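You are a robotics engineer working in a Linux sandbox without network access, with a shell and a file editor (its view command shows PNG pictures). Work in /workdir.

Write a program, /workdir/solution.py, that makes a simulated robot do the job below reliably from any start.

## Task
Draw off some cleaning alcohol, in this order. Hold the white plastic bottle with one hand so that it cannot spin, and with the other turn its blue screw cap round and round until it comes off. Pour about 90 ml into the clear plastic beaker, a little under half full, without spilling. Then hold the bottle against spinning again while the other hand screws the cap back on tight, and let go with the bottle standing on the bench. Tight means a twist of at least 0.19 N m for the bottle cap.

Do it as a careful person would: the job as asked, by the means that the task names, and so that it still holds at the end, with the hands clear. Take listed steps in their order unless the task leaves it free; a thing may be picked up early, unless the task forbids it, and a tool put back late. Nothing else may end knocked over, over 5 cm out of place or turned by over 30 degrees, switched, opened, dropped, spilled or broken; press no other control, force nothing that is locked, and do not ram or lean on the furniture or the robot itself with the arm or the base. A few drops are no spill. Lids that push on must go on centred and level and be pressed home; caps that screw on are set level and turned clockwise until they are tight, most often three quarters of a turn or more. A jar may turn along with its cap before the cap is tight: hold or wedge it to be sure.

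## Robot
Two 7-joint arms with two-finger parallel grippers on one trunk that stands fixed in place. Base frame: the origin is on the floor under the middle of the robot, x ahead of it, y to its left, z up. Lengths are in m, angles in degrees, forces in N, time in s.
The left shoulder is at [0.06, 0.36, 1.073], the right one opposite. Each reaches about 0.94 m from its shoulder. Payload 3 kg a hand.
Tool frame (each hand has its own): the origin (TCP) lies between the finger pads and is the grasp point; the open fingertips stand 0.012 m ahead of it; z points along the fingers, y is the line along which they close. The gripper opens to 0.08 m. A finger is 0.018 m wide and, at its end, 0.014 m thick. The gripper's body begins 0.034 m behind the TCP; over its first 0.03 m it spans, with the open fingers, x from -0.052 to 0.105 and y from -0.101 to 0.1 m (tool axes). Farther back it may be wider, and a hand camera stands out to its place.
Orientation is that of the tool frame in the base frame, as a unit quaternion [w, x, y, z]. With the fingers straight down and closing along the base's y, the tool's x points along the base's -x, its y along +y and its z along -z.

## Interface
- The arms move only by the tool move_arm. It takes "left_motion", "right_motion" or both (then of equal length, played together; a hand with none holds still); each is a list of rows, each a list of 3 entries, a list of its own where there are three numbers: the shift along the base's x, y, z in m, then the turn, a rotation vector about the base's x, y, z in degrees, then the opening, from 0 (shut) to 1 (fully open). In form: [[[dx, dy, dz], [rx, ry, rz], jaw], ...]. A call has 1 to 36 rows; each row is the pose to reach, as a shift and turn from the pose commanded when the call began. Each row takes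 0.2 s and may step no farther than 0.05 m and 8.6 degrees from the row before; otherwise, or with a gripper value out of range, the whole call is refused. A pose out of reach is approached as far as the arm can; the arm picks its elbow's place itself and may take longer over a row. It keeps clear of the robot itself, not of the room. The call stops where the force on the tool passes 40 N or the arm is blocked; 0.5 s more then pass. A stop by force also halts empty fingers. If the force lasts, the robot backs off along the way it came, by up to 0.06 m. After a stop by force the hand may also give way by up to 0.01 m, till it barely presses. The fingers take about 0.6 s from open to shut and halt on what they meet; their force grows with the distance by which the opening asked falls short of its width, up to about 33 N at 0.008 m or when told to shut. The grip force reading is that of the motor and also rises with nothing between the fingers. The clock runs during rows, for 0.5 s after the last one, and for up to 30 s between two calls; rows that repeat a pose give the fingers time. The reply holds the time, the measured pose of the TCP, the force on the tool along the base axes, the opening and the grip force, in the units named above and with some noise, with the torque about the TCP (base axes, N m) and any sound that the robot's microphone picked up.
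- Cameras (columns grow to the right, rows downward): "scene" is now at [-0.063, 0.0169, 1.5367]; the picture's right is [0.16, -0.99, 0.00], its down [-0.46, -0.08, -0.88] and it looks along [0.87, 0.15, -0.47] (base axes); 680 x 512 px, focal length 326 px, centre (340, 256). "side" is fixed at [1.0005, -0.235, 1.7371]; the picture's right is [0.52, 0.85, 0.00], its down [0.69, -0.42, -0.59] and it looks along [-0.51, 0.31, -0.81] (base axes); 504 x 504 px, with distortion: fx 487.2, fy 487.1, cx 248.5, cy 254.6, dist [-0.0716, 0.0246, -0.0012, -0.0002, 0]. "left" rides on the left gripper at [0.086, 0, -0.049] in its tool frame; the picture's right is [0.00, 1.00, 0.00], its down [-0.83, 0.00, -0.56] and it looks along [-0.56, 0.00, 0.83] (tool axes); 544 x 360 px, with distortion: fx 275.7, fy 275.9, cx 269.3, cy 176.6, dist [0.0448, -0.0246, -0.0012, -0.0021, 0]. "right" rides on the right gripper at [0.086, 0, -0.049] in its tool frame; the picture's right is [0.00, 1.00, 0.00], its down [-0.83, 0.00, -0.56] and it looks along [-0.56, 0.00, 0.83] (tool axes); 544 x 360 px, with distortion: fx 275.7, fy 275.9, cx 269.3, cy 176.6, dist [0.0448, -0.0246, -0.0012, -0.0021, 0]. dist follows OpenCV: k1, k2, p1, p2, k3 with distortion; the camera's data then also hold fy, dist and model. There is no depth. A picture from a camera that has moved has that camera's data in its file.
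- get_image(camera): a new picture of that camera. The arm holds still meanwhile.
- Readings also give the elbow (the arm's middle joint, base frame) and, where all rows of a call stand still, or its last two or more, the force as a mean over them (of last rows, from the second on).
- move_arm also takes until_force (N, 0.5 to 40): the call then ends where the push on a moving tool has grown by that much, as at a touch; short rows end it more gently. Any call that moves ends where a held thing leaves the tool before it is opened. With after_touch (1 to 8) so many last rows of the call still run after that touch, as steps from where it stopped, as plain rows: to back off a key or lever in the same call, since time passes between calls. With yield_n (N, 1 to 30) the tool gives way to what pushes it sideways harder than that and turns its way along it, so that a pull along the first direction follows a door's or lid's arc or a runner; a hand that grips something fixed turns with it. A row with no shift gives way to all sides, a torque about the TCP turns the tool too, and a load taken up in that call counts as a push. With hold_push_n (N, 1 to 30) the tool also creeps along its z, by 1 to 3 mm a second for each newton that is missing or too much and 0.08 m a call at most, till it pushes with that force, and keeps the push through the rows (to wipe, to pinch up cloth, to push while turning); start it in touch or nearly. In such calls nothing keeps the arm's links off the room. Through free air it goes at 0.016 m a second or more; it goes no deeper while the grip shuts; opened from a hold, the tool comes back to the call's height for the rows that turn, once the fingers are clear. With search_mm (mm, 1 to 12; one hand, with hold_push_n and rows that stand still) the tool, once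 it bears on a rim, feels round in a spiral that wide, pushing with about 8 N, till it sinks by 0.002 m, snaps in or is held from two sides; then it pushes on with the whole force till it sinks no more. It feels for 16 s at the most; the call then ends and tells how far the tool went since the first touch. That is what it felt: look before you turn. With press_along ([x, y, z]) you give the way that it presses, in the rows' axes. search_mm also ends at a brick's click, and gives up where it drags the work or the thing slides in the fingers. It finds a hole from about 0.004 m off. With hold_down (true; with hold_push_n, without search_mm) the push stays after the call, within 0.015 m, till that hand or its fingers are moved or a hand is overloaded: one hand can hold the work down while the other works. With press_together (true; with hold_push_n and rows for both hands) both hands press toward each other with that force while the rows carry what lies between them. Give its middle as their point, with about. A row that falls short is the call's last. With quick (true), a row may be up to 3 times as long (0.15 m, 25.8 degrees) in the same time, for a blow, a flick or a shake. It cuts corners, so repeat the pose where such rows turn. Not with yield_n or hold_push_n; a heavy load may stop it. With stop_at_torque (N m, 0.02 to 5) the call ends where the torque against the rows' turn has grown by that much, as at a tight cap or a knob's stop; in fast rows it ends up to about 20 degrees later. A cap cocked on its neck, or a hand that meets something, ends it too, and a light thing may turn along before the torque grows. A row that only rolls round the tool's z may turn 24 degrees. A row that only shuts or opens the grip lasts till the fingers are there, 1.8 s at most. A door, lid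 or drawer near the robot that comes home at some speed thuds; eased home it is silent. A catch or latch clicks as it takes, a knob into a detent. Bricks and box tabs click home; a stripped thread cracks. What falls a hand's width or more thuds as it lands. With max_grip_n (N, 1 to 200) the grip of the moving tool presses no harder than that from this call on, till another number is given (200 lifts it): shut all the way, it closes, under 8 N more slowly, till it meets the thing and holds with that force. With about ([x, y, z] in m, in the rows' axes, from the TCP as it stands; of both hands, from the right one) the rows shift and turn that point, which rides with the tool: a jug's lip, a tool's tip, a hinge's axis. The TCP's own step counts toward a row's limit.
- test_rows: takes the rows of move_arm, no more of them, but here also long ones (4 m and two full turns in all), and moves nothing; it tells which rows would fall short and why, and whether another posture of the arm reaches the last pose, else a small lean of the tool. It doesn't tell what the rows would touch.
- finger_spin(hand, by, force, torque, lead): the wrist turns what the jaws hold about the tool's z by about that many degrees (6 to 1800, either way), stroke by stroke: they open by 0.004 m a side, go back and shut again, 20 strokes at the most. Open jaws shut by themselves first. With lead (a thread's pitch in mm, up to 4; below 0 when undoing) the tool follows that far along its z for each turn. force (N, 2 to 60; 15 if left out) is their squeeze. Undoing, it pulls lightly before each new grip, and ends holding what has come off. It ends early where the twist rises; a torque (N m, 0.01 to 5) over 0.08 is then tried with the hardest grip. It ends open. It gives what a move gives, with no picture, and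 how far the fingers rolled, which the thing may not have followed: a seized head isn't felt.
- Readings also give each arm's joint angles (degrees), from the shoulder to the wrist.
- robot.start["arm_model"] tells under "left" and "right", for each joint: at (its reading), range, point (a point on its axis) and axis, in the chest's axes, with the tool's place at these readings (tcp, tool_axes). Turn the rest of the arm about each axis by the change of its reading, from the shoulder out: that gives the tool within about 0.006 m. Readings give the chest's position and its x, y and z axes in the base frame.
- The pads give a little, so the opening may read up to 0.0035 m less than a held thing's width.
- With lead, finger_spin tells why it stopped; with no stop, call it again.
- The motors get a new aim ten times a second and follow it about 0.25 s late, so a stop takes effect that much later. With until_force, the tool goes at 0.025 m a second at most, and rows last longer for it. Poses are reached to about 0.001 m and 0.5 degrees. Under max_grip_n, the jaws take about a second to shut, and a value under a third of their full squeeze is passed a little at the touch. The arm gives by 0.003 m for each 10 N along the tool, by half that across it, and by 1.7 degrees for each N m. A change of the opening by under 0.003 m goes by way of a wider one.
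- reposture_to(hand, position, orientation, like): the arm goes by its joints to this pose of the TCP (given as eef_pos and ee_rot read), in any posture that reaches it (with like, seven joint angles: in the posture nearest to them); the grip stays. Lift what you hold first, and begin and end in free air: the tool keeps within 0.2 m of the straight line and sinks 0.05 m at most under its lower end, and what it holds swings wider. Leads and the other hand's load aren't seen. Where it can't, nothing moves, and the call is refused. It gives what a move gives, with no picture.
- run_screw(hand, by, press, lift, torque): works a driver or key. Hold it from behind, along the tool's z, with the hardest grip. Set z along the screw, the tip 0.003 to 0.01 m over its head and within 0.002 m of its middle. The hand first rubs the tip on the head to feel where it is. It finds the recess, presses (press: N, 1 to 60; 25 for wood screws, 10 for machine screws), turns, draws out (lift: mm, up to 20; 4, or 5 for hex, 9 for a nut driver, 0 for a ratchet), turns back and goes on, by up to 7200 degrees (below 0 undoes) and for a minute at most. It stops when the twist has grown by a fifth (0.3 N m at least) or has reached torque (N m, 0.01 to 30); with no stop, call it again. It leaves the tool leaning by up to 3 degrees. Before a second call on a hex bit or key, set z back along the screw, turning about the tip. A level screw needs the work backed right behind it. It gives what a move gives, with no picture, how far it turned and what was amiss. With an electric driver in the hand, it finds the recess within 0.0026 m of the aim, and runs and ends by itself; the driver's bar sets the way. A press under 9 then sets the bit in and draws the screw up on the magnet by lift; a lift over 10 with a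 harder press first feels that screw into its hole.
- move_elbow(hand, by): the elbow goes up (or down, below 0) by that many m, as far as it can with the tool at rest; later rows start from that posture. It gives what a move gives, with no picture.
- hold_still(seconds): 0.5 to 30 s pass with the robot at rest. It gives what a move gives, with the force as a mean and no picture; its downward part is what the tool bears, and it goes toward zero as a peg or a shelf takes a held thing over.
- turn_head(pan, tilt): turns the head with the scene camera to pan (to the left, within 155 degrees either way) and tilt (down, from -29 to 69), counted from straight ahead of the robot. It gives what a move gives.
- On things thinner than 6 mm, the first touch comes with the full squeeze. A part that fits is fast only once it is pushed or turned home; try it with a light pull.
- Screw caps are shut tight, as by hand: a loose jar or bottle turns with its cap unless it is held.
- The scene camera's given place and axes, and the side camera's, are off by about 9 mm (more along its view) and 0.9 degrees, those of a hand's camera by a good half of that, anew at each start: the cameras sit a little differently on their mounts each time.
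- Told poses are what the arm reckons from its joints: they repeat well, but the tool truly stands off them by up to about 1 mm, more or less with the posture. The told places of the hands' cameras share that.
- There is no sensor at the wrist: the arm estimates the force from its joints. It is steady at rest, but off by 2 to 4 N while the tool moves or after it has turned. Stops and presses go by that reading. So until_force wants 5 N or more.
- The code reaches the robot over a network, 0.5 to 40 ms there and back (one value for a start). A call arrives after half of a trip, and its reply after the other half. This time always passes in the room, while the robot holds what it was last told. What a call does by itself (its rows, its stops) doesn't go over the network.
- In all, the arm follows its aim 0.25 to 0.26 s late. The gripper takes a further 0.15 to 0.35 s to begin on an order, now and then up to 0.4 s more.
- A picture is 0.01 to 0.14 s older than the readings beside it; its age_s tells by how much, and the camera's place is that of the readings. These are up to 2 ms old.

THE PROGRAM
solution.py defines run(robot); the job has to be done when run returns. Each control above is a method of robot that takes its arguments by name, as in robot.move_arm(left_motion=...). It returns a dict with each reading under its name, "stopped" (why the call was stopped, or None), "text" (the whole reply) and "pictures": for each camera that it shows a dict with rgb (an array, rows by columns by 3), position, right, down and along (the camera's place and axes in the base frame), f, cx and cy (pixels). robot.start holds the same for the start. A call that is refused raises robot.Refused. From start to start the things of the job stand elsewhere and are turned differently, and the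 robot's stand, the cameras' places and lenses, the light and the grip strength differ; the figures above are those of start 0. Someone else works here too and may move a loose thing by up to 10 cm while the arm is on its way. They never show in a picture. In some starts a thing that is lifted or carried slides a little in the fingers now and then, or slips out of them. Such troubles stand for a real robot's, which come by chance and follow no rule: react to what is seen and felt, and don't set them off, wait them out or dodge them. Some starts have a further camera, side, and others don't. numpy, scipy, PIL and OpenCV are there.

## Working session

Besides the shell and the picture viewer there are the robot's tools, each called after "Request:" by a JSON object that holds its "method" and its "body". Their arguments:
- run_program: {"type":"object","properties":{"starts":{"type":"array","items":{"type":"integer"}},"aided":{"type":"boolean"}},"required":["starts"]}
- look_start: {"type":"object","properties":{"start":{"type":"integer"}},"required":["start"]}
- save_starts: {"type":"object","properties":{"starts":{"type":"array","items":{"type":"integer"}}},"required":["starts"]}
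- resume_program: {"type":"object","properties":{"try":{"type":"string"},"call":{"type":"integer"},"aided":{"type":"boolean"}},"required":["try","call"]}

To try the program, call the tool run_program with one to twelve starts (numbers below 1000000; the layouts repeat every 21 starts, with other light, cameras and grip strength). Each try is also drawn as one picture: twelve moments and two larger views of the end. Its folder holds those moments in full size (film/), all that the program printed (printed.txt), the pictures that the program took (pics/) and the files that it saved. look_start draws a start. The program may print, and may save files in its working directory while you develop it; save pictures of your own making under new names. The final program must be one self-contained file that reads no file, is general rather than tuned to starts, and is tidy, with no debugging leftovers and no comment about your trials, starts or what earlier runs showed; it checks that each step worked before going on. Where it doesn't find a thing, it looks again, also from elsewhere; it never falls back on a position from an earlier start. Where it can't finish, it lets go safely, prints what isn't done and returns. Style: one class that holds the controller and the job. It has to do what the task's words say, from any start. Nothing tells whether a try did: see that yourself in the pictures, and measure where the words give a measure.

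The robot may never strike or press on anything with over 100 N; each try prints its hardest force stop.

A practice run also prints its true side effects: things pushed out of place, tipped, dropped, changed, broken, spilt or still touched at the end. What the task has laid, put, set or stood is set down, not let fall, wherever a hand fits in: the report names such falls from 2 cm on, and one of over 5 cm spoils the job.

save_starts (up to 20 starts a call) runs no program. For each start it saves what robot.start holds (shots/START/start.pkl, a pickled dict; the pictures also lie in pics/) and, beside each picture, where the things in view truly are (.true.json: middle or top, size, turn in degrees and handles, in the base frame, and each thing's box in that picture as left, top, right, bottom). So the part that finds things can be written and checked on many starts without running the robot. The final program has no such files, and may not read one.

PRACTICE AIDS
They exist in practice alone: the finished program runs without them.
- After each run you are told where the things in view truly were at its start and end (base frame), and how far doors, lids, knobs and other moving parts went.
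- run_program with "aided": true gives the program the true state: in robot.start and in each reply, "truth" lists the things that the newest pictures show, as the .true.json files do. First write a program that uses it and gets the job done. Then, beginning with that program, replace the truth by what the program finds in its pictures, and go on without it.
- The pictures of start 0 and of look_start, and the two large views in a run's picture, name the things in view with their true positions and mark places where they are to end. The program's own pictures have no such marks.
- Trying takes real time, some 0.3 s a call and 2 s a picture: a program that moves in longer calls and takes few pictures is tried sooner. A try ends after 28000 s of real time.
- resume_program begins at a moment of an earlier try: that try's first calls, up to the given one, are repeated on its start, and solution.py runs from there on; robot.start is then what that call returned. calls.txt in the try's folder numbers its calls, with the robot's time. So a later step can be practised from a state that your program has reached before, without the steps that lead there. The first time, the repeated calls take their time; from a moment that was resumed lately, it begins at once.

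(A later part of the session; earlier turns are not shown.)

```bash
cd /workdir && sed -n 1,460p src/f_job.py
```

```text
class AlcoholJob:
    """Controls the two arms through the job. A step that goes wrong raises RuntimeError and is begun anew."""

    def __init__(self, robot):
        self.robot = robot
        self.reading = robot.start
        self.arms = {hand: make_arm(robot.start, hand) for hand in SIDE}
        self.opening = {hand: 0.08 for hand in SIDE}
        self.bench = USUAL_BENCH
        self.mats = self.mounts = None  # found by the first survey
        self.to_edge = self.to_clutter = None  # distances over the bench map
        self.place = {}  # feet of the things that stand on the bench
        self.grip = None  # how the bottle is held
        self.cap_hand = None  # the hand that holds the loose cap
        self.cap_faces = -UP  # the way of its open end
        self.way_back = []  # hands and poses that lead out of the pouring pose
        self.capped, self.to_pour, self.tightened = True, True, False
        self.dry_tilt = 77.0  # nothing more is expected to flow before this tilt
        self.most_seen_ml = 0.0
        self.setbacks = 0
        self.chance = np.random.default_rng(0)

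    # ------------------------------------------------------------ moving

    def pose(self, hand):
        quaternion = np.roll(self.reading[f"{hand}_ee_rot"], -1)
        return np.array(self.reading[f"{hand}_eef_pos"]), Rotation.from_quat(quaternion).as_matrix()

    def posture(self, hand):
        return np.radians([self.reading[f"{hand}_joint angles"]])

    def holds(self, hand, diameter):
        return abs(self.reading[f"{hand}_gripper_width"] - (diameter - 0.0015)) < 0.003

    def follow(self, hand, poses, **options):
        """Plays one row for each pose. Gives why it was stopped, if it was."""
        for first in range(0, len(poses), 36):
            position, axes = self.pose(hand)
            rows = [[(p - position).tolist(), np.degrees(turn_between(axes, a)).tolist(), self.opening[hand] / 0.08]
                    for p, a in poses[first:first + 36]]
            self.reading = self.robot.move_arm(**{f"{hand}_motion": rows}, **options)
            if self.reading["stopped"]:
                return self.reading["stopped"]
        return None

    def move(self, hand, *poses, pace=1.0):
        """Goes smoothly from pose to pose on straight lines."""
        rows, last = [], self.pose(hand)
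        for pose in poses:
            count = strides(last, pose, 0.026 * pace, 4.8 * pace) + 1
            rows += [between(last, pose, (1 - np.cos(np.pi * k / count)) / 2) for k in range(1, count + 1)]
            last = pose
        stopped = self.follow(hand, rows + [last])
        if stopped or strides(self.pose(hand), last, 0.006, 2.5) > 1:
            raise RuntimeError(f"the {hand} hand didn't get there ({stopped or 'it fell short'})")
        if strides(self.pose(hand), last, 0.0008, 0.5) > 1:
            self.follow(hand, [last, last])

    def jaws(self, hand, *openings, **options):
        for self.opening[hand] in openings:
            row = [[0, 0, 0], [0, 0, 0], self.opening[hand] / 0.08]
            self.reading = self.robot.move_arm(**{f"{hand}_motion": [row, row]}, **options)

    def touch_down(self, hand, depth):
        """Lowers the hand slowly till what it holds bears on something. Tells whether it does."""
        position, axes = self.pose(hand)
        poses = [(position - UP * d, axes) for d in np.arange(0.0008, depth, 0.0008)]
        return bool(self.follow(hand, poses, until_force=6))

    def wait(self, seconds):
        self.reading = self.robot.hold_still(seconds=seconds)

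    def overhead(self, hand, position, axes):
        """The pose in free air over this one, drawn in toward the shoulder where the arm is too short for it."""
        high = at_height(position, self.bench + FREE_HEIGHT)
        to_wrist = high - 0.207 * axes[..., 2] - self.arms[hand].points[0]
        too_far = np.maximum(0, np.linalg.norm(to_wrist, axis=-1, keepdims=True) - 0.765)
        return high - 1.15 * too_far * heading(bearing_of(to_wrist)), axes

    def rise(self, hand):
        position, axes = self.pose(hand)
        if position[2] < self.bench + FREE_HEIGHT - 0.01:
            clear = at_height(position, max(position[2], self.bench + SIGHT_HEIGHT))
            self.move(hand, (clear, axes), self.overhead(hand, position, axes))

    def travel(self, hand, pose, posture=None):
        """Goes by the joints to a pose in free air, in legs that stay high over the bench."""
        arm = self.arms[hand]
        if posture is None:
            posture = seeded(arm, FROM_ABOVE, pose[0][None], pose[1])[0]
        self.rise(hand)
        start = self.posture(hand)
        legs = 1 + int(np.degrees(np.abs(posture - start)[0, :6].max()) / 50)
        for leg in range(1, legs + 1):
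            via = start + (posture - start) * leg / legs
            position, axes = (part[0] for part in forward(arm, via)[:2])
            centres, radii = arm_balls(arm, via, HAND_BALLS)
            lowest = min(position[2] - 0.04, (centres[0, :, 2] - radii)[centres[0, :, 0] > AREA[0][0]].min(initial=9))
            position, axes = pose if leg == legs else (position + UP * max(0, self.bench + 0.22 - lowest), axes)
            self.reading = self.robot.reposture_to(
                hand=hand, position=position.tolist(),
                orientation=np.roll(Rotation.from_matrix(axes).as_quat(), 1).tolist(),
                like=np.degrees(solve(arm, via, position, axes, 8)[0]).tolist())
        if strides(self.pose(hand), pose, 0.01, 3) > 1:
            raise RuntimeError(f"the {hand} arm didn't reach its posture")

    def park(self, hand):
        if strides(self.pose(hand), mirrored(hand, PARK), 0.02, 5) > 1:
            self.travel(hand, mirrored(hand, PARK))

    # ------------------------------------------------------------ seeing

    def picture(self, hand):
        view = make_view(hand, self.robot.get_image(camera=hand)["pictures"][hand])
        view.tool = (*self.pose(hand), self.reading[f"{hand}_gripper_width"])
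        return view

    def develop(self, view):
        add_colours(view, self.mats[view.hand])
        remount(view, self.mounts[view.hand])
        view.hidden = finger_mask(view, *view.tool)
        return view

    def look(self, hand):
        return self.develop(self.picture(hand))

    def survey(self, shift):
        """Looks over the bench with both hands, finds the things of the job and maps the rest."""
        views = []
        for hand in SIDE:
            for number, pose in enumerate(SURVEY):
                position, axes = mirrored(hand, pose)
                (self.move if number else self.travel)(hand, (position + shift, axes))
                views.append(self.picture(hand))
        if self.mounts is None:
            self.mats = {hand: mat_colour([view for view in views if view.hand == hand]) for hand in SIDE}
            for view in views:
                add_colours(view, self.mats[view.hand])
            self.mounts, self.bench = calibrate(views)
        views = [self.develop(view) for view in views]
        self.place = {}
        self.locate("bottle", views)
        self.capped = cap_rise(views, self.place["bottle"], 0.002)[1] > 0.3
        DEBUG("capped", *cap_rise(views, self.place["bottle"], 0.002))
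        views = [without(view, (BODY, RING, CAP_ON), self.place["bottle"]) for view in views]
        self.cap_faces = -UP
        if not self.capped:
            self.locate("cap", views)
            self.place["cap"], self.cap_faces = cap_attitude(views, self.place["cap"], -UP)
            views = [without(view, (CAP,), self.place["cap"]) for view in views]
        self.locate("beaker", views)
        views = [without(view, (BEAKER,), self.place["beaker"]) for view in views]
        top, heights = map_bench(views, self.bench)
        self.to_edge = CELL * (ndimage.distance_transform_edt(top) - ndimage.distance_transform_edt(~top))
        self.to_clutter = {height: CELL * ndimage.distance_transform_edt(heights < height) for height in (FLAT, TALL)}

    def locate(self, name, views):
        foot, score = find(views, (THINGS[name].part,), np.array([0.8, 0.0, self.bench]), 0.56)
        DEBUG("survey", name, foot, score)
        if score < THINGS[name].least_score:
            raise RuntimeError(f"the {name} isn't seen standing on the bench")
        self.place[name] = foot

    def confirm(self, name, view, may_be_hidden=False, slack=0.012):
        """Checks that a thing still stands where it was. Gives its foot as this view shows it."""
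        thing, before = THINGS[name], self.place[name]
        foot, score = find([view], (thing.part,), before, 0.02)
        DEBUG("confirm", name, foot, score)
        glimpsed = may_be_hidden and score > thing.least_score / 2 and apart(foot, before) < 0.003
        if not glimpsed and (score < thing.least_score or apart(foot, before) > slack):
            foot, score = find([view], (thing.part,), before, 0.12)
            DEBUG("confirm wide", name, foot, score)
            moved = score > thing.least_score + 0.12 and apart(foot, before) > slack
            if moved:
                self.place[name] = foot
            if moved or not may_be_hidden:
                raise RuntimeError(f"the {name} is no longer seen where it was")
        elif apart(foot, before) > 0.004 and not may_be_hidden:
            self.place[name] = foot
        return foot

    def confirm_cap(self, hand):
        """Checks that the loose cap still lies where and how it is thought to."""
        foot, faces = cap_attitude([self.look(hand)], self.place["cap"], self.cap_faces)
        if faces @ self.cap_faces < 0.8 or apart(foot, self.place["cap"]) > 0.015:
            raise RuntimeError("the cap doesn't lie as it was thought to")
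        if apart(foot, self.place["cap"]) > 0.004:
            self.place["cap"] = foot

    def sighting_poses(self, hand, foot):
        """Half a turn of the hand above this place."""
        position = at_height(foot, self.bench + SIGHT_HEIGHT)
        bearing = bearing_of(foot - self.arms[hand].points[0])
        return [(position, aim(bearing, 90, -SIDE[hand] * roll)) for roll in np.linspace(45, 225, 10)]

    def sight(self, hand, part, foot):
        """The foot of a small upright part, from two looks from opposite sides whose errors cancel."""
        rolls = self.sighting_poses(hand, foot)
        self.travel(hand, self.overhead(hand, *rolls[0]))
        self.move(hand, rolls[0])
        views = [self.look(hand)]
        self.follow(hand, [(self.pose(hand)[0], self.pose(hand)[1] @ rolls[0][1].T @ axes) for _, axes in rolls[1:]])
        self.move(hand, rolls[-1])
        views.append(self.look(hand))
        found, score = find(views, (part,), foot, 0.014, free_height=True)
        DEBUG("sight", foot, found, score)
        if score < 0.4:
            raise RuntimeError("the cap or the neck isn't seen from above")
        return found

    def see_in_hand(self, hand, parts, expected, guesses):
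        """The lie of the held parts as the camera of their hand sees it."""
        view = self.look(hand)
        view.hidden[:] = False
        lie, fit = held_lie(view, parts, expected, guesses)
        DEBUG("in hand", (lie[:3] * 1000).round(1), np.degrees(lie[3]).round(1), round(fit, 2))
        if fit < 0.2:
            raise RuntimeError(f"what the {hand} hand should hold isn't seen in it")
        return lie

    def bottle_parts(self):
        return *HELD_BOTTLE, HELD_CAP[0] if self.capped else NECK

    def check_grip(self):
        """Notes how the bottle lies in the fingers now, and objects if it has slid far."""
        grip = self.grip
        if self.reading[f"{grip.hand}_gripper_width"] < 0.015:
            raise RuntimeError("the bottle has slipped out of the fingers")
        slides = choices(np.arange(grip.height - 0.125, 0.0091, 0.003), [0],
                         np.arange(-0.018, 0.0331, 0.003), np.arange(-4, 5) * 0.09)
        bias = grip.first_seen - upright_lie(grip.height)
        grip.lie = self.see_in_hand(grip.hand, self.bottle_parts(), grip.lie + bias, grip.first_seen + slides) - bias
        if np.any(np.abs(grip.lie - grip.known_lie) > [0.015, 0.008, 0.009, 0.14]):
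            grip.known_lie = grip.lie
            raise RuntimeError("the bottle has slid in the fingers")

    def clings(self, hand):
        """Tells whether the bottle is seen to have gone along with one of the opened fingers."""
        position, axes = self.pose(hand)
        standing = np.r_[(self.bench + RING_HEIGHT - position[2]) * axes[2], np.arcsin(axes[2, 2])]
        shifts = choices([-0.003, 0, 0.003], np.arange(-0.014, 0.0141, 0.002), np.arange(-0.021, 0.0211, 0.003), [0])
        with suppress(RuntimeError):
            return abs(self.see_in_hand(hand, self.bottle_parts(), standing, standing + shifts)[1]) > 0.007
        return False

    # ------------------------------------------------------------ planning

    def room(self, points, ignore):
        """Distance of points from the things on the bench."""
        cells, over = map_cell(points), points[..., 2] - self.bench
        prisms = [(distance[cells], height) for height, distance in self.to_clutter.items()]
        prisms += [(apart(points, foot) - THINGS[name].radius, THINGS[name].height)
                   for name, foot in self.place.items() if name not in ignore]
        return np.min([np.hypot(np.maximum(beside, 0), np.maximum(over - height, 0)) for beside, height in prisms], 0)

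    def rehearse(self, hand, postures, path, tool_balls, ignore=("bottle",), other_arm=None):
        """Follows many paths in thought. Gives their costs by the worst moment, and the postures at their ends."""
        arm, cost = self.arms[hand], 0.0
        count = max(len(np.atleast_2d(position)) for position, _ in path)
        postures = np.broadcast_to(postures, (count, 7))
        for start, end in zip(path, path[1:]):
            steps = strides(start, end, 0.03, 12)
            for step in range(1, steps + 1):
                position, axes = between(start, end, step / steps)
                before, postures = postures, solve(arm, postures, position, axes, 3)
                tcp, reached, joints, _ = forward(arm, postures)
                miss = np.linalg.norm(tcp - position, axis=-1) + 0.1 * np.abs(reached - axes).max((1, 2))
                stretch = np.linalg.norm(joints[:, 5] - joints[:, 0], axis=-1)
                to_limit = np.degrees(np.minimum(postures - arm.limits[0], arm.limits[1] - postures).min(1))
                centres, radii = arm_balls(arm, postures, tool_balls)
                off_bench = np.hypot(np.maximum(-self.to_edge[map_cell(centres)] - 0.01, 0),
                                     np.maximum(centres[..., 2] - self.bench, 0)) - radii
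                now = (HOPELESS * (miss > 0.002) + shortfall(to_limit, 4, 20) + shortfall(-stretch, -0.709, -0.67)
                       + shortfall(stretch, 0.27, 0.35)
                       + shortfall(-np.degrees(np.abs(postures - before).max(1)), -35, -15)
                       + shortfall(joints[:, 3, 2] - joints[:, 0, 2], -0.03, 0.08)
                       + shortfall(arm.side * joints[:, 3, 1], 0.08, 0.22)
                       + shortfall(off_bench[:, len(tool_balls) - len(HAND_BALLS):].min(1), 0.005, 0.012)
                       + 2 * shortfall(off_bench[:, len(tool_balls):].min(1), 0.012, 0.035)
                       + 2 * shortfall((self.room(centres, ignore) - radii).min(1), 0.004, 0.03))
                if other_arm is not None:
                    now += shortfall(gap_between(centres, radii, *other_arm), 0.03, 0.07)
                cost = np.maximum(cost, now)
        # After a setback, chance has a say among the good ways, so that the same one isn't taken again and again.
        return cost + self.chance.uniform(0, min(0.25 * self.setbacks, 1.5), count), postures

    def balls_of(self, hand, *postures, gripper=(0.058, HOLD_HEIGHT)):
        """Balls that cover an arm in all of these postures, with the bottle unless told otherwise."""
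        centres, radii = arm_balls(self.arms[hand], np.vstack(postures), gripper_balls(*gripper))
        return np.vstack(centres), np.tile(radii, len(centres))

    def free_spots(self, room, ignore):
        spots = choices(np.arange(0.5, 0.86, 0.025), np.arange(-0.45, 0.46, 0.025), [self.bench])
        return spots[(self.to_edge[map_cell(spots)] > 0.06) & (self.room(spots, ignore) > room)]

    def grip_path(self, position, axes):
        """From free air down in front of the bottle and in."""
        back = -heading(bearing_of(axes[..., 2]))
        return [(at_height(position + (STAND_OFF + 0.04) * back, self.bench + FREE_HEIGHT), axes),
                (position + STAND_OFF * back, axes), (position, axes)]

    def plan_grips(self, hand, feet, heights):
        """Ways to take the bottle from the side, were it at any of these feet."""
        options = choices(feet, np.arange(-75, 76, 15), heights, FROM_SIDE)
        feet, heights = options[:, :3], options[:, 4]
        bearings = bearing_of(feet - self.arms[hand].points[0]) + options[:, 3]
        path = self.grip_path(feet + heights[:, None] * UP, aim(bearings, 0.0))
        start = seeded(self.arms[hand], options[:, 5:], *path[0])
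        cost, end = self.rehearse(hand, start, path, gripper_balls(0.08))
        return feasible(cost + 0.1 * np.abs(end[:, 2]), hand=[hand] * len(cost), foot=feet, bearing=bearings,
                        height=heights, start=start, end=end)

    def carry_path(self, start, lie, foot, bearing, lift):
        """Up, across and down till the bottle stands upright on foot."""
        lean = np.degrees(lie[3])
        kept = np.clip(lean, -4, 18)  # to right a bottle that leans outward, the wrist would come too low
        axes = aim(bearing, kept - lean)
        end = foot + 0.025 * abs(np.sin(np.radians(kept))) * UP - axes @ on_bottle(lie, 0.0)
        high = end[..., 2] + lift
        return [start, (at_height(start[0], high), start[1]), (at_height(end, high), axes), (end, axes)]

    def plan_carries(self, hand, posture, lie, feet):
        """Ways to set the held bottle down at any of these feet and withdraw."""
        start = tuple(part[0] for part in forward(self.arms[hand], np.atleast_2d(posture))[:2])
        options = choices(feet, np.arange(-75, 76, 15), LIFTS)
        bearings = bearing_of(start[1][:, 2]) + options[:, 3]
        path = self.carry_path(start, lie, options[:, :3], bearings, options[:, 4])
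        cost, end = self.rehearse(hand, posture, path, gripper_balls(0.058, RING_HEIGHT - lie[0]))
        cost = np.maximum(cost, self.rehearse(hand, end, self.grip_path(*path[-1])[::-1], gripper_balls(0.08))[0])
        cost += 15 * options[:, 4] + np.abs(options[:, 3]) / 400
        return feasible(cost, foot=options[:, :3], bearing=bearings, lift=options[:, 4])

    def pour_pose(self, lie, style, tilt):
        """The hand's pose at this tilt of the bottle; from 65 degrees on its lip is over the beaker's middle.

        The style tells the bearing of the axis that the bottle tilts about, to which side it tilts, by how much
        the hand comes to lie above it, and how far the hand is swung outward before it begins.
        """
        bearing, way, above, swing = np.moveaxis(style, -1, 0)
        early = max(0.0, 1 - tilt / 45)
        spin = Rotation.from_rotvec(np.multiply.outer(-way * above * (1 - early), [1, 0, 0]), degrees=True).as_matrix()
        bearing = bearing + swing * early
        lip = aim(bearing, 0.0, way * max(tilt, 65)) @ spin @ on_bottle(lie, BOTTLE_HEIGHT - 0.001)
        back = np.interp(tilt, [0, 45, 65], [0.06, 0.04, 0]) * heading(bearing)
        position = at_height(self.place["beaker"] - lip - back, self.bench + POUR_HEIGHT)
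        return position, aim(bearing, 0.0, way * tilt) @ spin

    def pour_path(self, start, lie, style, lift):
        """From the bench to beside the beaker, then tilting over it."""
        tilts = [self.pour_pose(lie, style, tilt) for tilt in (0, 45, 65, 96)]
        high = start[0][2] + lift
        return [start, (at_height(start[0], high), start[1]), (at_height(tilts[0][0], high), tilts[0][1])] + tilts

    def plan_pours(self, hand, posture):
        """Ways to pour for a hand that holds the bottle on the bench in this posture."""
        start = tuple(part[0] for part in forward(self.arms[hand], np.atleast_2d(posture))[:2])
        straight = bearing_of(self.place["beaker"] - self.arms[hand].points[0])
        options = choices(straight + np.arange(-60, 61, 12), (1, -1), (5, 20, 35, 50), (0, 30 * SIDE[hand]), LIFTS)
        style, lift = options[:, :4], options[:, 4]
        balls = gripper_balls(0.058, HOLD_HEIGHT)
        cost, end = self.rehearse(hand, posture, self.pour_path(start, upright_lie(HOLD_HEIGHT), style, lift), balls)
        sight_line = self.sight_lines(bearing_of(self.place["beaker"] - self.arms[OTHER[hand]].points[0]), 0.3, 45)
        off_sight_line = gap_between(*arm_balls(self.arms[hand], end, balls), sight_line, np.zeros(12))
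        cost += 3 * shortfall(off_sight_line, -0.11, 0.1) + 15 * lift + style[:, 2] / 80 + np.abs(style[:, 3]) / 300
        return feasible(cost, style=style, lift=lift, end=end)

    def sight_lines(self, bearing, distance, slope):
        """Twelve points from near the beaker to a camera that looks down on it along this bearing and slope."""
        back = -np.asarray(distance)[..., None] * aim(bearing, slope)[..., 2]
        return self.place["beaker"] + 0.04 * UP + back[..., None, :] * np.linspace(0.15, 1, 12)[:, None]

    def plan_watches(self, hand, coming_arm, other_arm):
        """Poses from which this hand's camera sees the beaker past the other arm, and poses to wait in as it comes."""
        arm = self.arms[hand]
        holds = [(CAMERA_LEAN - 4, 180, *FROM_ABOVE[0])] + [(4 - CAMERA_LEAN, 0, *seed) for seed in FROM_SIDE]
        options = choices(bearing_of(self.place["beaker"] - arm.points[0]) + np.arange(-60, 61, 15),
                          (0.2, 0.25, 0.3, 0.36), (45, 35), holds)
        bearing, distance, slope, lean, roll = options[:, :5].T
        lines, axes = self.sight_lines(bearing, distance, slope), aim(bearing, slope + lean, roll)
        far = self.sight_lines(bearing, 0.42, slope)[:, -1] - axes @ CAMERA
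        path = [(at_height(far, self.bench + FREE_HEIGHT), axes), (lines[:, -1] - axes @ CAMERA, axes)]
        start = seeded(arm, options[:, 5:], *path[0])
        cost, _ = self.rehearse(hand, start, path, gripper_balls(0.08), (), other_arm)
        cost += shortfall(gap_between(lines, np.zeros(12), *other_arm), 0.018, 0.05)
        cost += shortfall(gap_between(*arm_balls(arm, start, gripper_balls(0.08)), *coming_arm), 0.035, 0.08)
        return feasible(cost + 4 * distance + (45 - slope) / 10 + 0.3 * (roll == 0),
                        high=list(zip(*path[0])), low=list(zip(*path[1])), start=start)

    def plan_watched_pour(self):
        """The best pour from the present grip that the other hand can watch, and how; else None twice."""
        hand, pairs = self.grip.hand, []
        for plan in self.plan_pours(hand, self.posture(hand))[:40]:
            plan.path = self.pour_path(self.pose(hand), self.grip.lie, plan.style, plan.lift)
            postures = [self.posture(hand)]
            for leg, share in product(range(1, 6), (0, 0.3, 0.6)):
                postures.append(solve(self.arms[hand], postures[-1], *between(*plan.path[leg:leg + 2], share), 8))
            watches = self.plan_watches(OTHER[hand], self.balls_of(hand, *postures[:10]),
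                                        self.balls_of(hand, postures[10], plan.end))
            pairs += [(plan, watch) for watch in watches[:1]]
            if len(pairs) == 8:
                break
        return min(pairs, key=lambda pair: pair[0].cost + 0.7 * pair[1].cost, default=(None, None))

    def cap_spots(self, hand, foot):
        """Places on this hand's side of a bottle where its cap may be laid, and their costs."""
        ignore = ("bottle", "cap")
        spots = self.free_spots(0.045, ignore)
        under_way = np.min([self.room(foot + share * (spots - foot), ignore) for share in (0.4, 0.6, 0.8)], 0)
        return spots, (3 * apart(spots, foot) + 0.6 * (under_way < 0.02)
                       + shortfall(self.to_edge[map_cell(spots)], 0.03, 0.12)
                       + shortfall(-apart(spots, self.arms[hand].points[0]), -REACH_FROM_ABOVE, -0.62)
                       + shortfall(apart(spots, self.place["beaker"]), 0.09, 0.2)
                       + shortfall(SIDE[hand] * (spots - foot)[:, 1], 0.1, 0.17))

    def plan_from_above(self, hand, posture, spots, costs, holder=None):
        """Ways from this posture to a cap on any of these spots, clear of the other arm in the holder's posture."""
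        position, axes = (part[0] for part in forward(self.arms[hand], posture)[:2])
        options = choices(np.c_[spots, costs], np.arange(-160, 161, 20))
        turned = aim(bearing_of(axes[:, 0]) + options[:, 4], 90.0)
        path = [(position, axes), (at_height(options[:, :3], position[2]), turned),
                (options[:, :3] + CAP_GRIP * UP, turned)]
        other_arm, ignore = None, ("bottle", "cap")
        if holder is not None:
            centres, radii = self.balls_of(OTHER[hand], holder)
            other_arm = centres, radii - 0.015  # an arm at rest may be passed more closely
        to_above, above = self.rehearse(hand, posture, path[:2], gripper_balls(0.05), ignore)
        down, end = self.rehearse(hand, above, path[1:], gripper_balls(0.05), ignore, other_arm)
        return feasible(np.maximum(to_above, down) + options[:, 3] + np.abs(options[:, 4]) / 600,
                        foot=options[:, :3], axes=turned, start=above, end=end)

    def gaps_at_cap(self, hand, holders):
        """How clear this hand can keep, in picking up the cap, of the other arm in each of the holders' postures."""
        cap = self.place["cap"]
        position, axes = self.sighting_poses(hand, cap)[-1]
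        posture = seeded(self.arms[hand], FROM_ABOVE + QUARTER_ROLL, position[None], axes)
        others = arm_balls(self.arms[OTHER[hand]], holders, gripper_balls(0.058, HOLD_HEIGHT))
        gaps = np.zeros(len(holders))
        for way in self.plan_from_above(hand, posture, [cap], [0]):
            own = self.balls_of(hand, np.linspace(way.start, way.end, 4), gripper=(0.05,))
            gaps = np.maximum(gaps, gap_between(*others, *own))
        return gaps

    def plan_stations(self, hand, feet):
        """Ways for this hand to hold the bottle at any of these feet while the other one works the cap."""
        shoulder = self.arms[OTHER[hand]].points[0]
        feet = feet[apart(feet, shoulder) < REACH_FROM_ABOVE]
        if not len(feet):
            return []
        plans = self.plan_grips(hand, feet, [HOLD_HEIGHT])
        for_cap = {tuple(foot): self.cap_spots(OTHER[hand], foot)[1].min(initial=9) * self.capped for foot in feet}
        for plan in plans:
            plan.cost += 0.6 * for_cap[tuple(plan.foot)] + 3 * apart(plan.foot, self.place["bottle"])
            plan.cost += 0.5 * shortfall(-apart(plan.foot, shoulder), -REACH_FROM_ABOVE, -0.68)
            plan.cost += 0.5 * shortfall(self.to_edge[map_cell(plan.foot)], 0, 0.11)
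        if plans and "cap" in self.place:
            for plan, gap in zip(plans, self.gaps_at_cap(OTHER[hand], np.array([plan.end for plan in plans]))):
                crowding = 100 * max(0, 0.25 - apart(plan.foot, self.place["cap"]))
                plan.cost += min(shortfall(gap, 0.026, 0.06), CAP_BLOCKED + crowding)
```

```bash
cd /workdir && sed -n 460,920p src/f_job.py
```

```text
                plan.cost += min(shortfall(gap, 0.026, 0.06), CAP_BLOCKED + crowding)
        plans = [plan for plan in plans if plan.cost < HOPELESS]
        plans.sort(key=lambda plan: plan.cost)
        for wrist in (1, -1) if self.to_pour else ():
            alike = [plan for plan in plans if np.sign(plan.end[4]) == wrist]
            pours = self.plan_pours(hand, alike[0].end) if alike else []
            for plan in alike:
                plan.cost += min(pours[0].cost, 4) if pours else 4
        return plans

    def station_here(self):
        """The best way to hold the bottle where it stands; a hopeless one if there is none."""
        plans = [plan for hand in SIDE for plan in self.plan_stations(hand, self.place["bottle"][None])]
        return min(plans, key=lambda plan: plan.cost, default=SimpleNamespace(cost=HOPELESS))

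    # ------------------------------------------------------------ handling the bottle

    def take_bottle(self, plan):
        hand, axes = plan.hand, aim(plan.bearing, 0.0)
        DEBUG("take", plan)

        def path():
            return self.grip_path(self.place["bottle"] + plan.height * UP, axes)

        self.park(OTHER[hand])
        self.travel(hand, path()[0], plan.start)
        for leg, share in ((0, 0.4), (0, 1), (1, 0.45)):
            self.move(hand, between(*path()[leg:leg + 2], share), pace=0.6)
            view = self.look(hand)
            past_bottle = without(view, (BODY, CAP_ON), self.confirm("bottle", view))
            self.confirm("beaker", past_bottle, may_be_hidden=True, slack=0.03)
        self.move(hand, between(*path()[1:], 0.45), path()[2], pace=0.4)
        lie = upright_lie(plan.height)
        self.grip = SimpleNamespace(hand=hand, height=plan.height, lie=lie, known_lie=lie, first_seen=lie,
                                    aloft=False, rescues=0)
        self.jaws(hand, 0.064, 0.0)
        if not self.holds(hand, 0.058):
            raise RuntimeError("the fingers didn't close on the bottle")
        near = np.arange(-0.009, 0.0091, 0.003)
        guesses = lie + choices(near, near / 3, near, [0])
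        self.grip.first_seen = self.see_in_hand(hand, self.bottle_parts(), lie, guesses)
        if np.abs(self.grip.first_seen - lie).max() > 0.007:
            raise RuntimeError("the bottle isn't in the middle of the fingers")

    def carry(self, *poses, watcher=None):
        """Moves the bottle gently, with a look every few centimetres; the hand makes up for small slides."""
        hand, lie = self.grip.hand, self.grip.lie
        self.grip.aloft = True
        for start, end in zip((self.pose(hand),) + poses, poses):
            legs = strides(start, end, 0.09, 50) if strides(start, end, 0.002, 1) > 1 else 0
            for leg in range(1, legs + 1):
                position, axes = between(start, end, leg / legs)
                self.move(hand, (position - axes[:, 0] * (self.grip.lie - lie)[0], axes), pace=0.6)
                self.check_grip()
                if watcher:
                    self.confirm("beaker", self.look(watcher), may_be_hidden=True)

    def set_down(self, plan):
        hand = self.grip.hand
        self.carry(*self.carry_path(self.pose(hand), self.grip.lie, plan.foot, plan.bearing, plan.lift)[1:3])
        self.move(hand, self.carry_path(self.pose(hand), self.grip.lie, plan.foot, plan.bearing, 0.007)[2], pace=0.4)
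        if not self.touch_down(hand, 0.016):
            raise RuntimeError("the bottle didn't meet the bench")
        self.place["bottle"], self.grip.aloft = plan.foot, False
        self.let_go()

    def release(self, hand):
        """Opens the fingers little by little. A pad that clings to the bottle is freed by a light pinch."""
        for pinch in (3, 3, 6, 12, 3, 3):
            width = self.reading[f"{hand}_gripper_width"]
            self.jaws(hand, *np.minimum(width + np.array([0.004, 0.008]), 0.08))
            self.jaws(hand, 0.08, max_grip_n=200)
            if not self.clings(hand):
                return
            self.jaws(hand, 0.064)
            self.jaws(hand, 0.0, 0.0, max_grip_n=pinch)
        raise RuntimeError("the bottle clings to a finger")

    def let_go(self):
        """Releases the standing bottle and withdraws. Gives a last view of it."""
        hand = self.grip.hand
        self.park(OTHER[hand])
        self.release(hand)
        self.grip = None
        back, axes = self.grip_path(*self.pose(hand))[1]
        self.move(hand, (back, axes), (at_height(back, max(back[2], self.bench + 0.088)), axes), pace=0.4)
        view = self.look(hand)
        self.rise(hand)
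        self.confirm("bottle", view, slack=0.025)
        return view

    def fetch(self, cost_here):
        """Carries the bottle to a place that suits both hands, if that is worth it. Tells whether it did."""
        spots = self.free_spots(0.08, ("bottle",))[::2]
        spots = spots[np.abs(spots[:, 1]) < 0.24]
        stations = sorted((plan for hand in SIDE for plan in self.plan_stations(hand, spots)),
                          key=lambda plan: plan.cost)
        feet = np.array(list(dict.fromkeys(tuple(plan.foot) for plan in stations))[:8])
        worth = {tuple(plan.foot): plan.cost for plan in reversed(stations)}
        plans = []
        for hand in SIDE if stations else ():
            for grip in self.plan_grips(hand, [self.place["bottle"]], (HOLD_HEIGHT, 0.078, 0.086))[:8]:
                grip.cost += 0.4 + 70 * (grip.height - HOLD_HEIGHT)
                for carry in self.plan_carries(hand, grip.end, upright_lie(grip.height), feet):
                    cost = grip.cost + carry.cost + worth[tuple(carry.foot)]
                    plans.append(SimpleNamespace(grip=grip, carry=carry, cost=cost))
        plan = min(plans, key=lambda plan: plan.cost, default=None)
        if plan is None or plan.cost > cost_here:
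            return False
        DEBUG("fetch", cost_here, plan.cost, plan.carry)
        self.take_bottle(plan.grip)
        self.set_down(plan.carry)
        return True

    def hold_for_capping(self):
        """Holds the bottle on the bench where the other hand reaches its cap. Gives that other hand."""
        plan = self.station_here()
        if plan.cost > (2.5 if self.capped else 9) and self.fetch(plan.cost):
            plan = self.station_here()
        if plan.cost >= (HOPELESS if self.capped else CAP_BLOCKED):
            raise RuntimeError("found no way to hold the bottle with its cap in reach")
        self.take_bottle(plan)
        return OTHER[self.grip.hand]

    def hold_for_pouring(self):
        """Takes the bottle anew unless the present grip suits. Gives the plans for pouring and for watching."""
        plan, watch = self.plan_watched_pour() if self.grip else (None, None)
        if plan is None or plan.cost > 4.5:
            if self.grip:
                self.let_go()
            grips = [grip for hand in SIDE for grip in self.plan_grips(hand, [self.place["bottle"]], [HOLD_HEIGHT])]
            tried, usable = [], []
            for grip in sorted(grips, key=lambda grip: grip.cost):
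                tried.append((grip.hand, np.sign(grip.end[4])))
                if tried.count(tried[-1]) <= 2 or not usable:
                    for pour in self.plan_pours(grip.hand, grip.end)[:1]:
                        grip.cost += pour.cost
                        usable.append(grip)
            self.take_bottle(cheapest(usable, "pour into the beaker"))
            plan, watch = self.plan_watched_pour()
        if plan is None:
            raise RuntimeError("found no way to watch the beaker while pouring")
        return plan, watch

    # ------------------------------------------------------------ handling the cap

    def tip_path(self, first, last, lift):
        """Down to a fallen cap, over with it and away. It is taken and left at a foot, bearing and pitch each."""
        over = np.concatenate([last[..., :4], first[..., 4:]], -1)
        stages = [(first, 0.12), (first, 0.04), (first, 0), (first, lift),
                  (over, lift), (last, 0.016), (last, 0.001), (last, 0.12)]
        return [(at_height(hold[..., :3], self.bench + TIP_HEIGHT + rise), aim(hold[..., 3], hold[..., 4]))
                for hold, rise in stages]

    def plan_tips(self, hand, options):
        """The feasible ones among these arguments of tip_path."""
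        if not options:
            return []
        options = np.array(options)
        first, last, lift = options[:, :5], options[:, 5:10], options[:, 10]
        path, plans = self.tip_path(first, last, lift), []
        path = [self.overhead(hand, *path[0]), *path, self.overhead(hand, *path[-1])]
        for seed in (FROM_ABOVE - QUARTER_ROLL, FROM_ABOVE + QUARTER_ROLL):
            start = seeded(self.arms[hand], seed, *path[0])
            cost = self.rehearse(hand, start, path, gripper_balls(0.05), ("cap",))[0]
            cost += 8 * lift + 5 * apart(last[:, :3], self.place["cap"])
            plans += feasible(cost, hand=[hand] * len(cost), first=first, last=last, lift=lift, start=start)
        return sorted(plans, key=lambda plan: plan.cost)

    def plan_righting(self, hand):
        """Steps that bring the fallen cap to a roomy place and tip it over till its open end is down; else none."""
        spots, costs = self.cap_spots(hand, self.place["bottle"])
        spots = spots[np.argsort(costs)[:np.sum(costs < HOPELESS):3]]
        bearings, tips = range(-120, 121, 30), []
        if self.cap_faces[2] > 0.5:
            tips = self.plan_tips(hand, [[*place, 115, *place, 32, 0.016] for place in choices(spots, bearings)])[:1]
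            spots = [tip.last[:3] for tip in tips]
        if abs(self.cap_faces[2]) < 0.5:
            holds = [(bearing_of(-self.cap_faces), pitch, bearing, 32) for pitch in (100, 80) for bearing in bearings]
        else:
            holds = [(bearing, pitch) * 2 for bearing in range(-180, 180, 20) for pitch in (90, 65, 45)]
        brings = self.plan_tips(hand, [[*self.place["cap"], *hold[:2], *spot, *hold[2:], lift]
                                       for hold, spot, lift in product(holds, spots[:10], (0.03, 0.16))])
        return brings[:1] + 2 * tips if brings else []

    def tip_cap(self, plan):
        hand = plan.hand
        DEBUG("tip", plan, self.cap_faces)
        self.park(OTHER[hand])
        above, near = self.tip_path(np.r_[self.place["cap"], plan.first[3:]], plan.last, plan.lift)[:2]
        self.travel(hand, self.overhead(hand, *above), plan.start)
        self.move(hand, above, near, pace=0.7)
        self.confirm_cap(hand)
        path = self.tip_path(np.r_[self.place["cap"], plan.first[3:]], plan.last, plan.lift)
        self.jaws(hand, 0.05)
        self.grip_cap(hand, path[2][0] - CAP_GRIP * UP, path[2][1])
        self.move(hand, *path[3:7], pace=0.5)
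        self.jaws(hand, 0.034, 0.038, 0.05)
        self.move(hand, path[7], pace=0.5)
        self.jaws(hand, 0.08)
        turn = path[6][1] @ path[2][1].T
        self.place["cap"] = at_height(plan.last[:3] + turn @ UP * (0.008 - TIP_HEIGHT) * self.cap_faces[2], self.bench)
        self.cap_faces = turn @ self.cap_faces

    def right_cap(self):
        """Sees to it that the loose cap lies with its open end down, where it can be picked up."""
        if self.cap_faces[2] < -0.5 and not CAP_BLOCKED <= self.station_here().cost < HOPELESS:
            return
        foot = self.place["bottle"][None]
        for hand in sorted(SIDE, key=lambda hand: -len(self.plan_stations(OTHER[hand], foot))):
            if steps := self.plan_righting(hand):
                break
        else:
            self.fetch(HOPELESS)
            raise RuntimeError("there was no room to get at the fallen cap")
        for plan in steps:
            self.tip_cap(plan)
        self.cap_faces = -UP

    def grip_cap(self, hand, foot, axes):
        self.move(hand, (foot + CAP_GRIP * UP, axes), pace=0.25)
        self.jaws(hand, 0.036, 0.0)
        if not self.holds(hand, 0.032):
            raise RuntimeError("the fingers didn't close on the cap")

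    def lay_cap_aside(self):
        hand = self.cap_hand
        spots, costs = self.cap_spots(hand, self.place["bottle"])
        best = np.argsort(costs)[:60]
        plans = self.plan_from_above(hand, self.posture(hand), spots[best], costs[best], self.posture(OTHER[hand]))
        plan = cheapest(plans, "lay the cap aside")
        DEBUG("cap spot", plan.foot, plan.cost)
        self.move(hand, (at_height(plan.foot, self.pose(hand)[0][2]), plan.axes), pace=0.5)
        self.move(hand, (plan.foot + (CAP_GRIP + 0.012) * UP, plan.axes), pace=0.6)
        self.touch_down(hand, 0.018)
        self.place["cap"], self.cap_hand = plan.foot, None
        self.jaws(hand, 0.034, 0.038, 0.05)
        self.move(hand, (plan.foot + 0.06 * UP, plan.axes), pace=0.4)
        self.confirm_cap(hand)
        self.opening[hand] = 0.08
        self.rise(hand)

    def pick_up_cap(self, hand):
        """Grips the cap that lies on the bench. Gives its lie in the fingers as the camera sees it."""
        cap = self.place["cap"] = at_height(self.sight(hand, CAP, self.place["cap"]), self.bench)
        plans = self.plan_from_above(hand, self.posture(hand), [cap], [0], self.posture(OTHER[hand]))
        axes = cheapest(plans, "pick up the cap").axes
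        self.opening[hand] = 0.05
        self.move(hand, (cap + SIGHT_HEIGHT * UP, axes), (cap + 0.05 * UP, axes), pace=0.8)
        self.confirm_cap(hand)
        self.grip_cap(hand, self.place["cap"] + 0.001 * UP, axes)
        near = np.arange(-0.006, 0.0061, 0.003)
        first_seen = self.see_in_hand(hand, HELD_CAP, CAP_LIE, CAP_LIE + choices(near, near / 3, near, [0]))
        self.cap_hand = hand
        return first_seen

    def set_cap_on(self, hand, neck, first_seen):
        """Brings the held cap over the neck of a bottle with that foot and lowers it onto the thread."""
        position, axes = self.pose(hand)
        self.move(hand, (position + 0.015 * UP, axes), pace=0.25)
        self.move(hand, *[(at_height(over, self.bench + CAP_CARRY), axes) for over in (position, neck)], pace=0.5)
        near = np.arange(-0.012, 0.0121, 0.003)
        guesses = first_seen + choices(near, [0], near, near * 30)
        slide = self.see_in_hand(hand, HELD_CAP, first_seen, guesses) - first_seen
        if not self.holds(hand, 0.032) or np.any(np.abs(slide) > [0.007, 0.004, 0.009, 0.12]):
            raise RuntimeError("the cap has slid in the fingers")
        on_seat = neck + (CAP_SEAT + CAP_GRIP + 0.001) * UP - axes @ np.where(np.abs(slide) > 0.0015, slide, 0)[:3]
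        self.move(hand, (on_seat + 0.019 * UP, axes), pace=0.3)
        self.touch_down(hand, 0.021)
        if self.pose(hand)[0][2] > on_seat[2] + 0.007:
            self.follow(hand, [self.pose(hand)] * 3, hold_push_n=8, search_mm=6)
        DEBUG("on neck", self.pose(hand)[0] - on_seat)
        if self.pose(hand)[0][2] > on_seat[2] + 0.007:
            self.move(hand, (at_height(self.pose(hand)[0], self.bench + CAP_CARRY), axes), pace=0.3)
            raise RuntimeError("the cap didn't go over the neck")
        self.cap_hand, self.capped = None, True
        self.jaws(hand, 0.035, 0.05)

    def check_seat(self, view):
        """Checks in a view from the side that the cap has come all the way down."""
        foot, _ = find([view], (BODY, RING), self.place["bottle"], 0.008, free_height=True)
        rise, score = cap_rise([view], foot, 0.001)
        DEBUG("cap rise", rise, score)
        if score < 0.15 or rise > 0.0008:
            raise RuntimeError("the cap isn't seen down on its seat")

    # ------------------------------------------------------------ the job

    def uncap(self):
        hand = self.hold_for_capping()
        cap = self.sight(hand, CAP, self.place["bottle"] + CAP_SEAT * UP)
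        axes = aim(bearing_of(self.pose(hand)[1][:, 0]), 90.0)
        self.opening[hand] = 0.05
        self.move(hand, (cap + 0.04 * UP, axes), pace=0.6)
        self.grip_cap(hand, cap, axes)
        for force in (30, 45, 60):
            self.reading = self.robot.finger_spin(hand=hand, by=-720, force=force, lead=-THREAD_PITCH_MM)
            if "come off" in (self.reading["stopped"] or ""):
                break
        else:
            raise RuntimeError("the cap didn't come off")
        self.jaws(hand, 0.0)
        position, axes = self.pose(hand)
        self.move(hand, (at_height(position, self.bench + CAP_CARRY), axes), pace=0.25)
        self.cap_hand, self.capped = hand, False
        if not self.holds(hand, 0.032):
            raise RuntimeError("the cap has slipped")
        self.lay_cap_aside()

    def poured_ml(self, hand):
        """What this hand's camera sees in the beaker."""
        for _ in range(3):
            view = self.look(hand)
            seen = liquid_ml(view, self.confirm("beaker", view))
            if seen > self.most_seen_ml - 15:
                self.most_seen_ml = max(self.most_seen_ml, seen)
                return seen
        raise RuntimeError("the liquid in the beaker isn't seen clearly")

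    def tilt_till_enough(self, style):
        """Tilts the bottle step by step, by less as less is missing."""
        hand, tilt, missing = self.grip.hand, self.dry_tilt, WANTED_ML - self.most_seen_ml
        while missing > 3:
            tilt += np.clip(0.55 * missing / ML_PER_DEGREE, 0.4, 2.5)
            DEBUG("tilt", tilt, missing)
            if tilt > 100:
                raise RuntimeError("no more liquid is seen to arrive in the beaker")
            self.move(hand, self.pour_pose(self.grip.lie, style, tilt), pace=0.25)
            self.dry_tilt = max(self.dry_tilt, tilt - 3)
            self.wait(3.5)
            self.check_grip()
            missing = WANTED_ML - self.poured_ml(OTHER[hand])

    def retrace(self, keep=0):
        while len(self.way_back) > keep:
            self.move(*self.way_back.pop(), pace=0.6)
            self.wait(1)

    def pour(self):
        plan, watch = self.hold_for_pouring()
        hand, watcher = self.grip.hand, OTHER[self.grip.hand]
        DEBUG("pour", plan, "watch", watch.cost, watch.low[0], np.degrees(watch.start).round())
        home = SimpleNamespace(foot=self.place["bottle"], bearing=bearing_of(self.pose(hand)[1][:, 2]), lift=plan.lift)

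        def tilt_to(tilt):
            self.carry(self.pour_pose(self.grip.lie, plan.style, tilt), watcher=watcher)
            self.way_back.append((hand, self.pose(hand)))

        self.travel(watcher, watch.high, watch.start)
        self.confirm("beaker", self.look(watcher), may_be_hidden=True)
        self.carry(*plan.path[1:3], watcher=watcher)
        tilt_to(0)
        tilt_to(45)
        self.way_back.insert(1, (watcher, watch.high))
        self.move(watcher, watch.low, pace=0.8)
        while self.poured_ml(watcher) < WANTED_ML - 7:
            tilt_to(65)
            self.tilt_till_enough(plan.style)
            self.retrace(keep=3)
        self.to_pour = False
        self.retrace()
        self.check_grip()
        self.set_down(home)

    def recap(self):
        hand = self.hold_for_capping()
        neck = at_height(self.sight(hand, RING, self.place["bottle"]), self.bench)
        self.set_cap_on(hand, neck, self.pick_up_cap(hand))
        self.grip_cap(hand, neck + (CAP_SEAT + 0.004) * UP, aim(bearing_of(self.pose(hand)[1][:, 0]), 90.0))
        self.opening[hand] = 0.05
        for force in (30, 45, 60):
            self.reading = self.robot.finger_spin(hand=hand, by=720, force=force, torque=TIGHT_NM, lead=THREAD_PITCH_MM)
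            if "torque asked" in (self.reading["stopped"] or ""):
                break
        else:
            raise RuntimeError("the cap didn't get tight")
        self.check_seat(self.let_go())
        self.tightened = True

    def stand_bottle_nearby(self):
        """Sets a lifted bottle down on the nearest free place, or where it came from.

        It goes straight down if it has sunk onto the bench, hangs by its neck, or can't be brought elsewhere.
        """
        grip, hand = self.grip, self.grip.hand
        grip.rescues += 1
        in_control = self.holds(hand, 0.058) and grip.rescues < 5
        if in_control:
            self.check_grip()
        foot, axis = stance(self.pose(hand), grip.lie)
        below = at_height(self.pose(hand)[0], self.bench)
        if not in_control or (foot[2] < self.bench + 0.005 and axis[2] > 0.99):
            self.touch_down(hand, max(foot[2] - self.bench, 0) + 0.003)
            self.place["bottle"], grip.aloft = below, False
            return
        spots = self.free_spots(0.06, ("bottle",))
        spots = np.vstack([self.place["bottle"], spots[np.argsort(apart(spots, below))[:30]]])
        plans = self.plan_carries(hand, self.posture(hand), grip.lie, spots)
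        for plan in plans:
            plan.cost += 8 * apart(plan.foot, below) + 5 * apart(plan.foot, self.place["bottle"])
        self.set_down(cheapest(plans, "set the bottle down"))

    def clear_hands(self):
        """Sets down whatever is held and takes both hands away."""
        self.retrace()
        if self.cap_hand and self.reading[f"{self.cap_hand}_gripper_width"] > 0.01:
            self.lay_cap_aside()
        self.cap_hand = None
        for hand in SIDE:
            if not (self.grip and self.grip.hand == hand):
                self.jaws(hand, max(self.opening[hand], 0.05))
                self.park(hand)
                self.jaws(hand, 0.08)
        if self.grip and self.grip.aloft and self.reading[f"{self.grip.hand}_gripper_width"] > 0.015:
            self.stand_bottle_nearby()
        if self.grip:
            self.let_go()
        for hand in SIDE:
            self.park(hand)

    def give_up(self):
        """Lets go as gently as it still can, and tells what isn't done."""
        with suppress(RuntimeError, self.robot.Refused):
            self.clear_hands()
        for hand in SIDE:
            with suppress(RuntimeError, self.robot.Refused):
                if self.opening[hand] == 0:
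                    self.touch_down(hand, self.pose(hand)[0][2] - self.bench)
                    self.jaws(hand, 0.08)
                self.rise(hand)
        left = [("pouring 90 ml into the beaker", self.to_pour), ("screwing the cap back on tight", not self.tightened)]
        print("Not done:", "; ".join(step for step, undone in left if undone) or "seeing the bottle stand free")

    def run(self):
        for self.setbacks in range(ATTEMPTS):
            try:
                if self.setbacks:
                    self.clear_hands()
                self.survey(SURVEY_SHIFTS[self.setbacks % len(SURVEY_SHIFTS)])
                if self.capped and not self.tightened:
                    self.uncap()
                if self.to_pour:
                    self.pour()
                elif self.grip:
                    self.let_go()
                if not self.tightened:
                    self.right_cap()
                    self.recap()
                self.clear_hands()
                print(f"Done: about {self.most_seen_ml:.0f} ml are in the beaker and the cap is tight.")
                return
            except (RuntimeError, self.robot.Refused) as trouble:
                DEBUG("SETBACK", trouble)
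                print(f"Setback: {trouble}")
        self.give_up()
```

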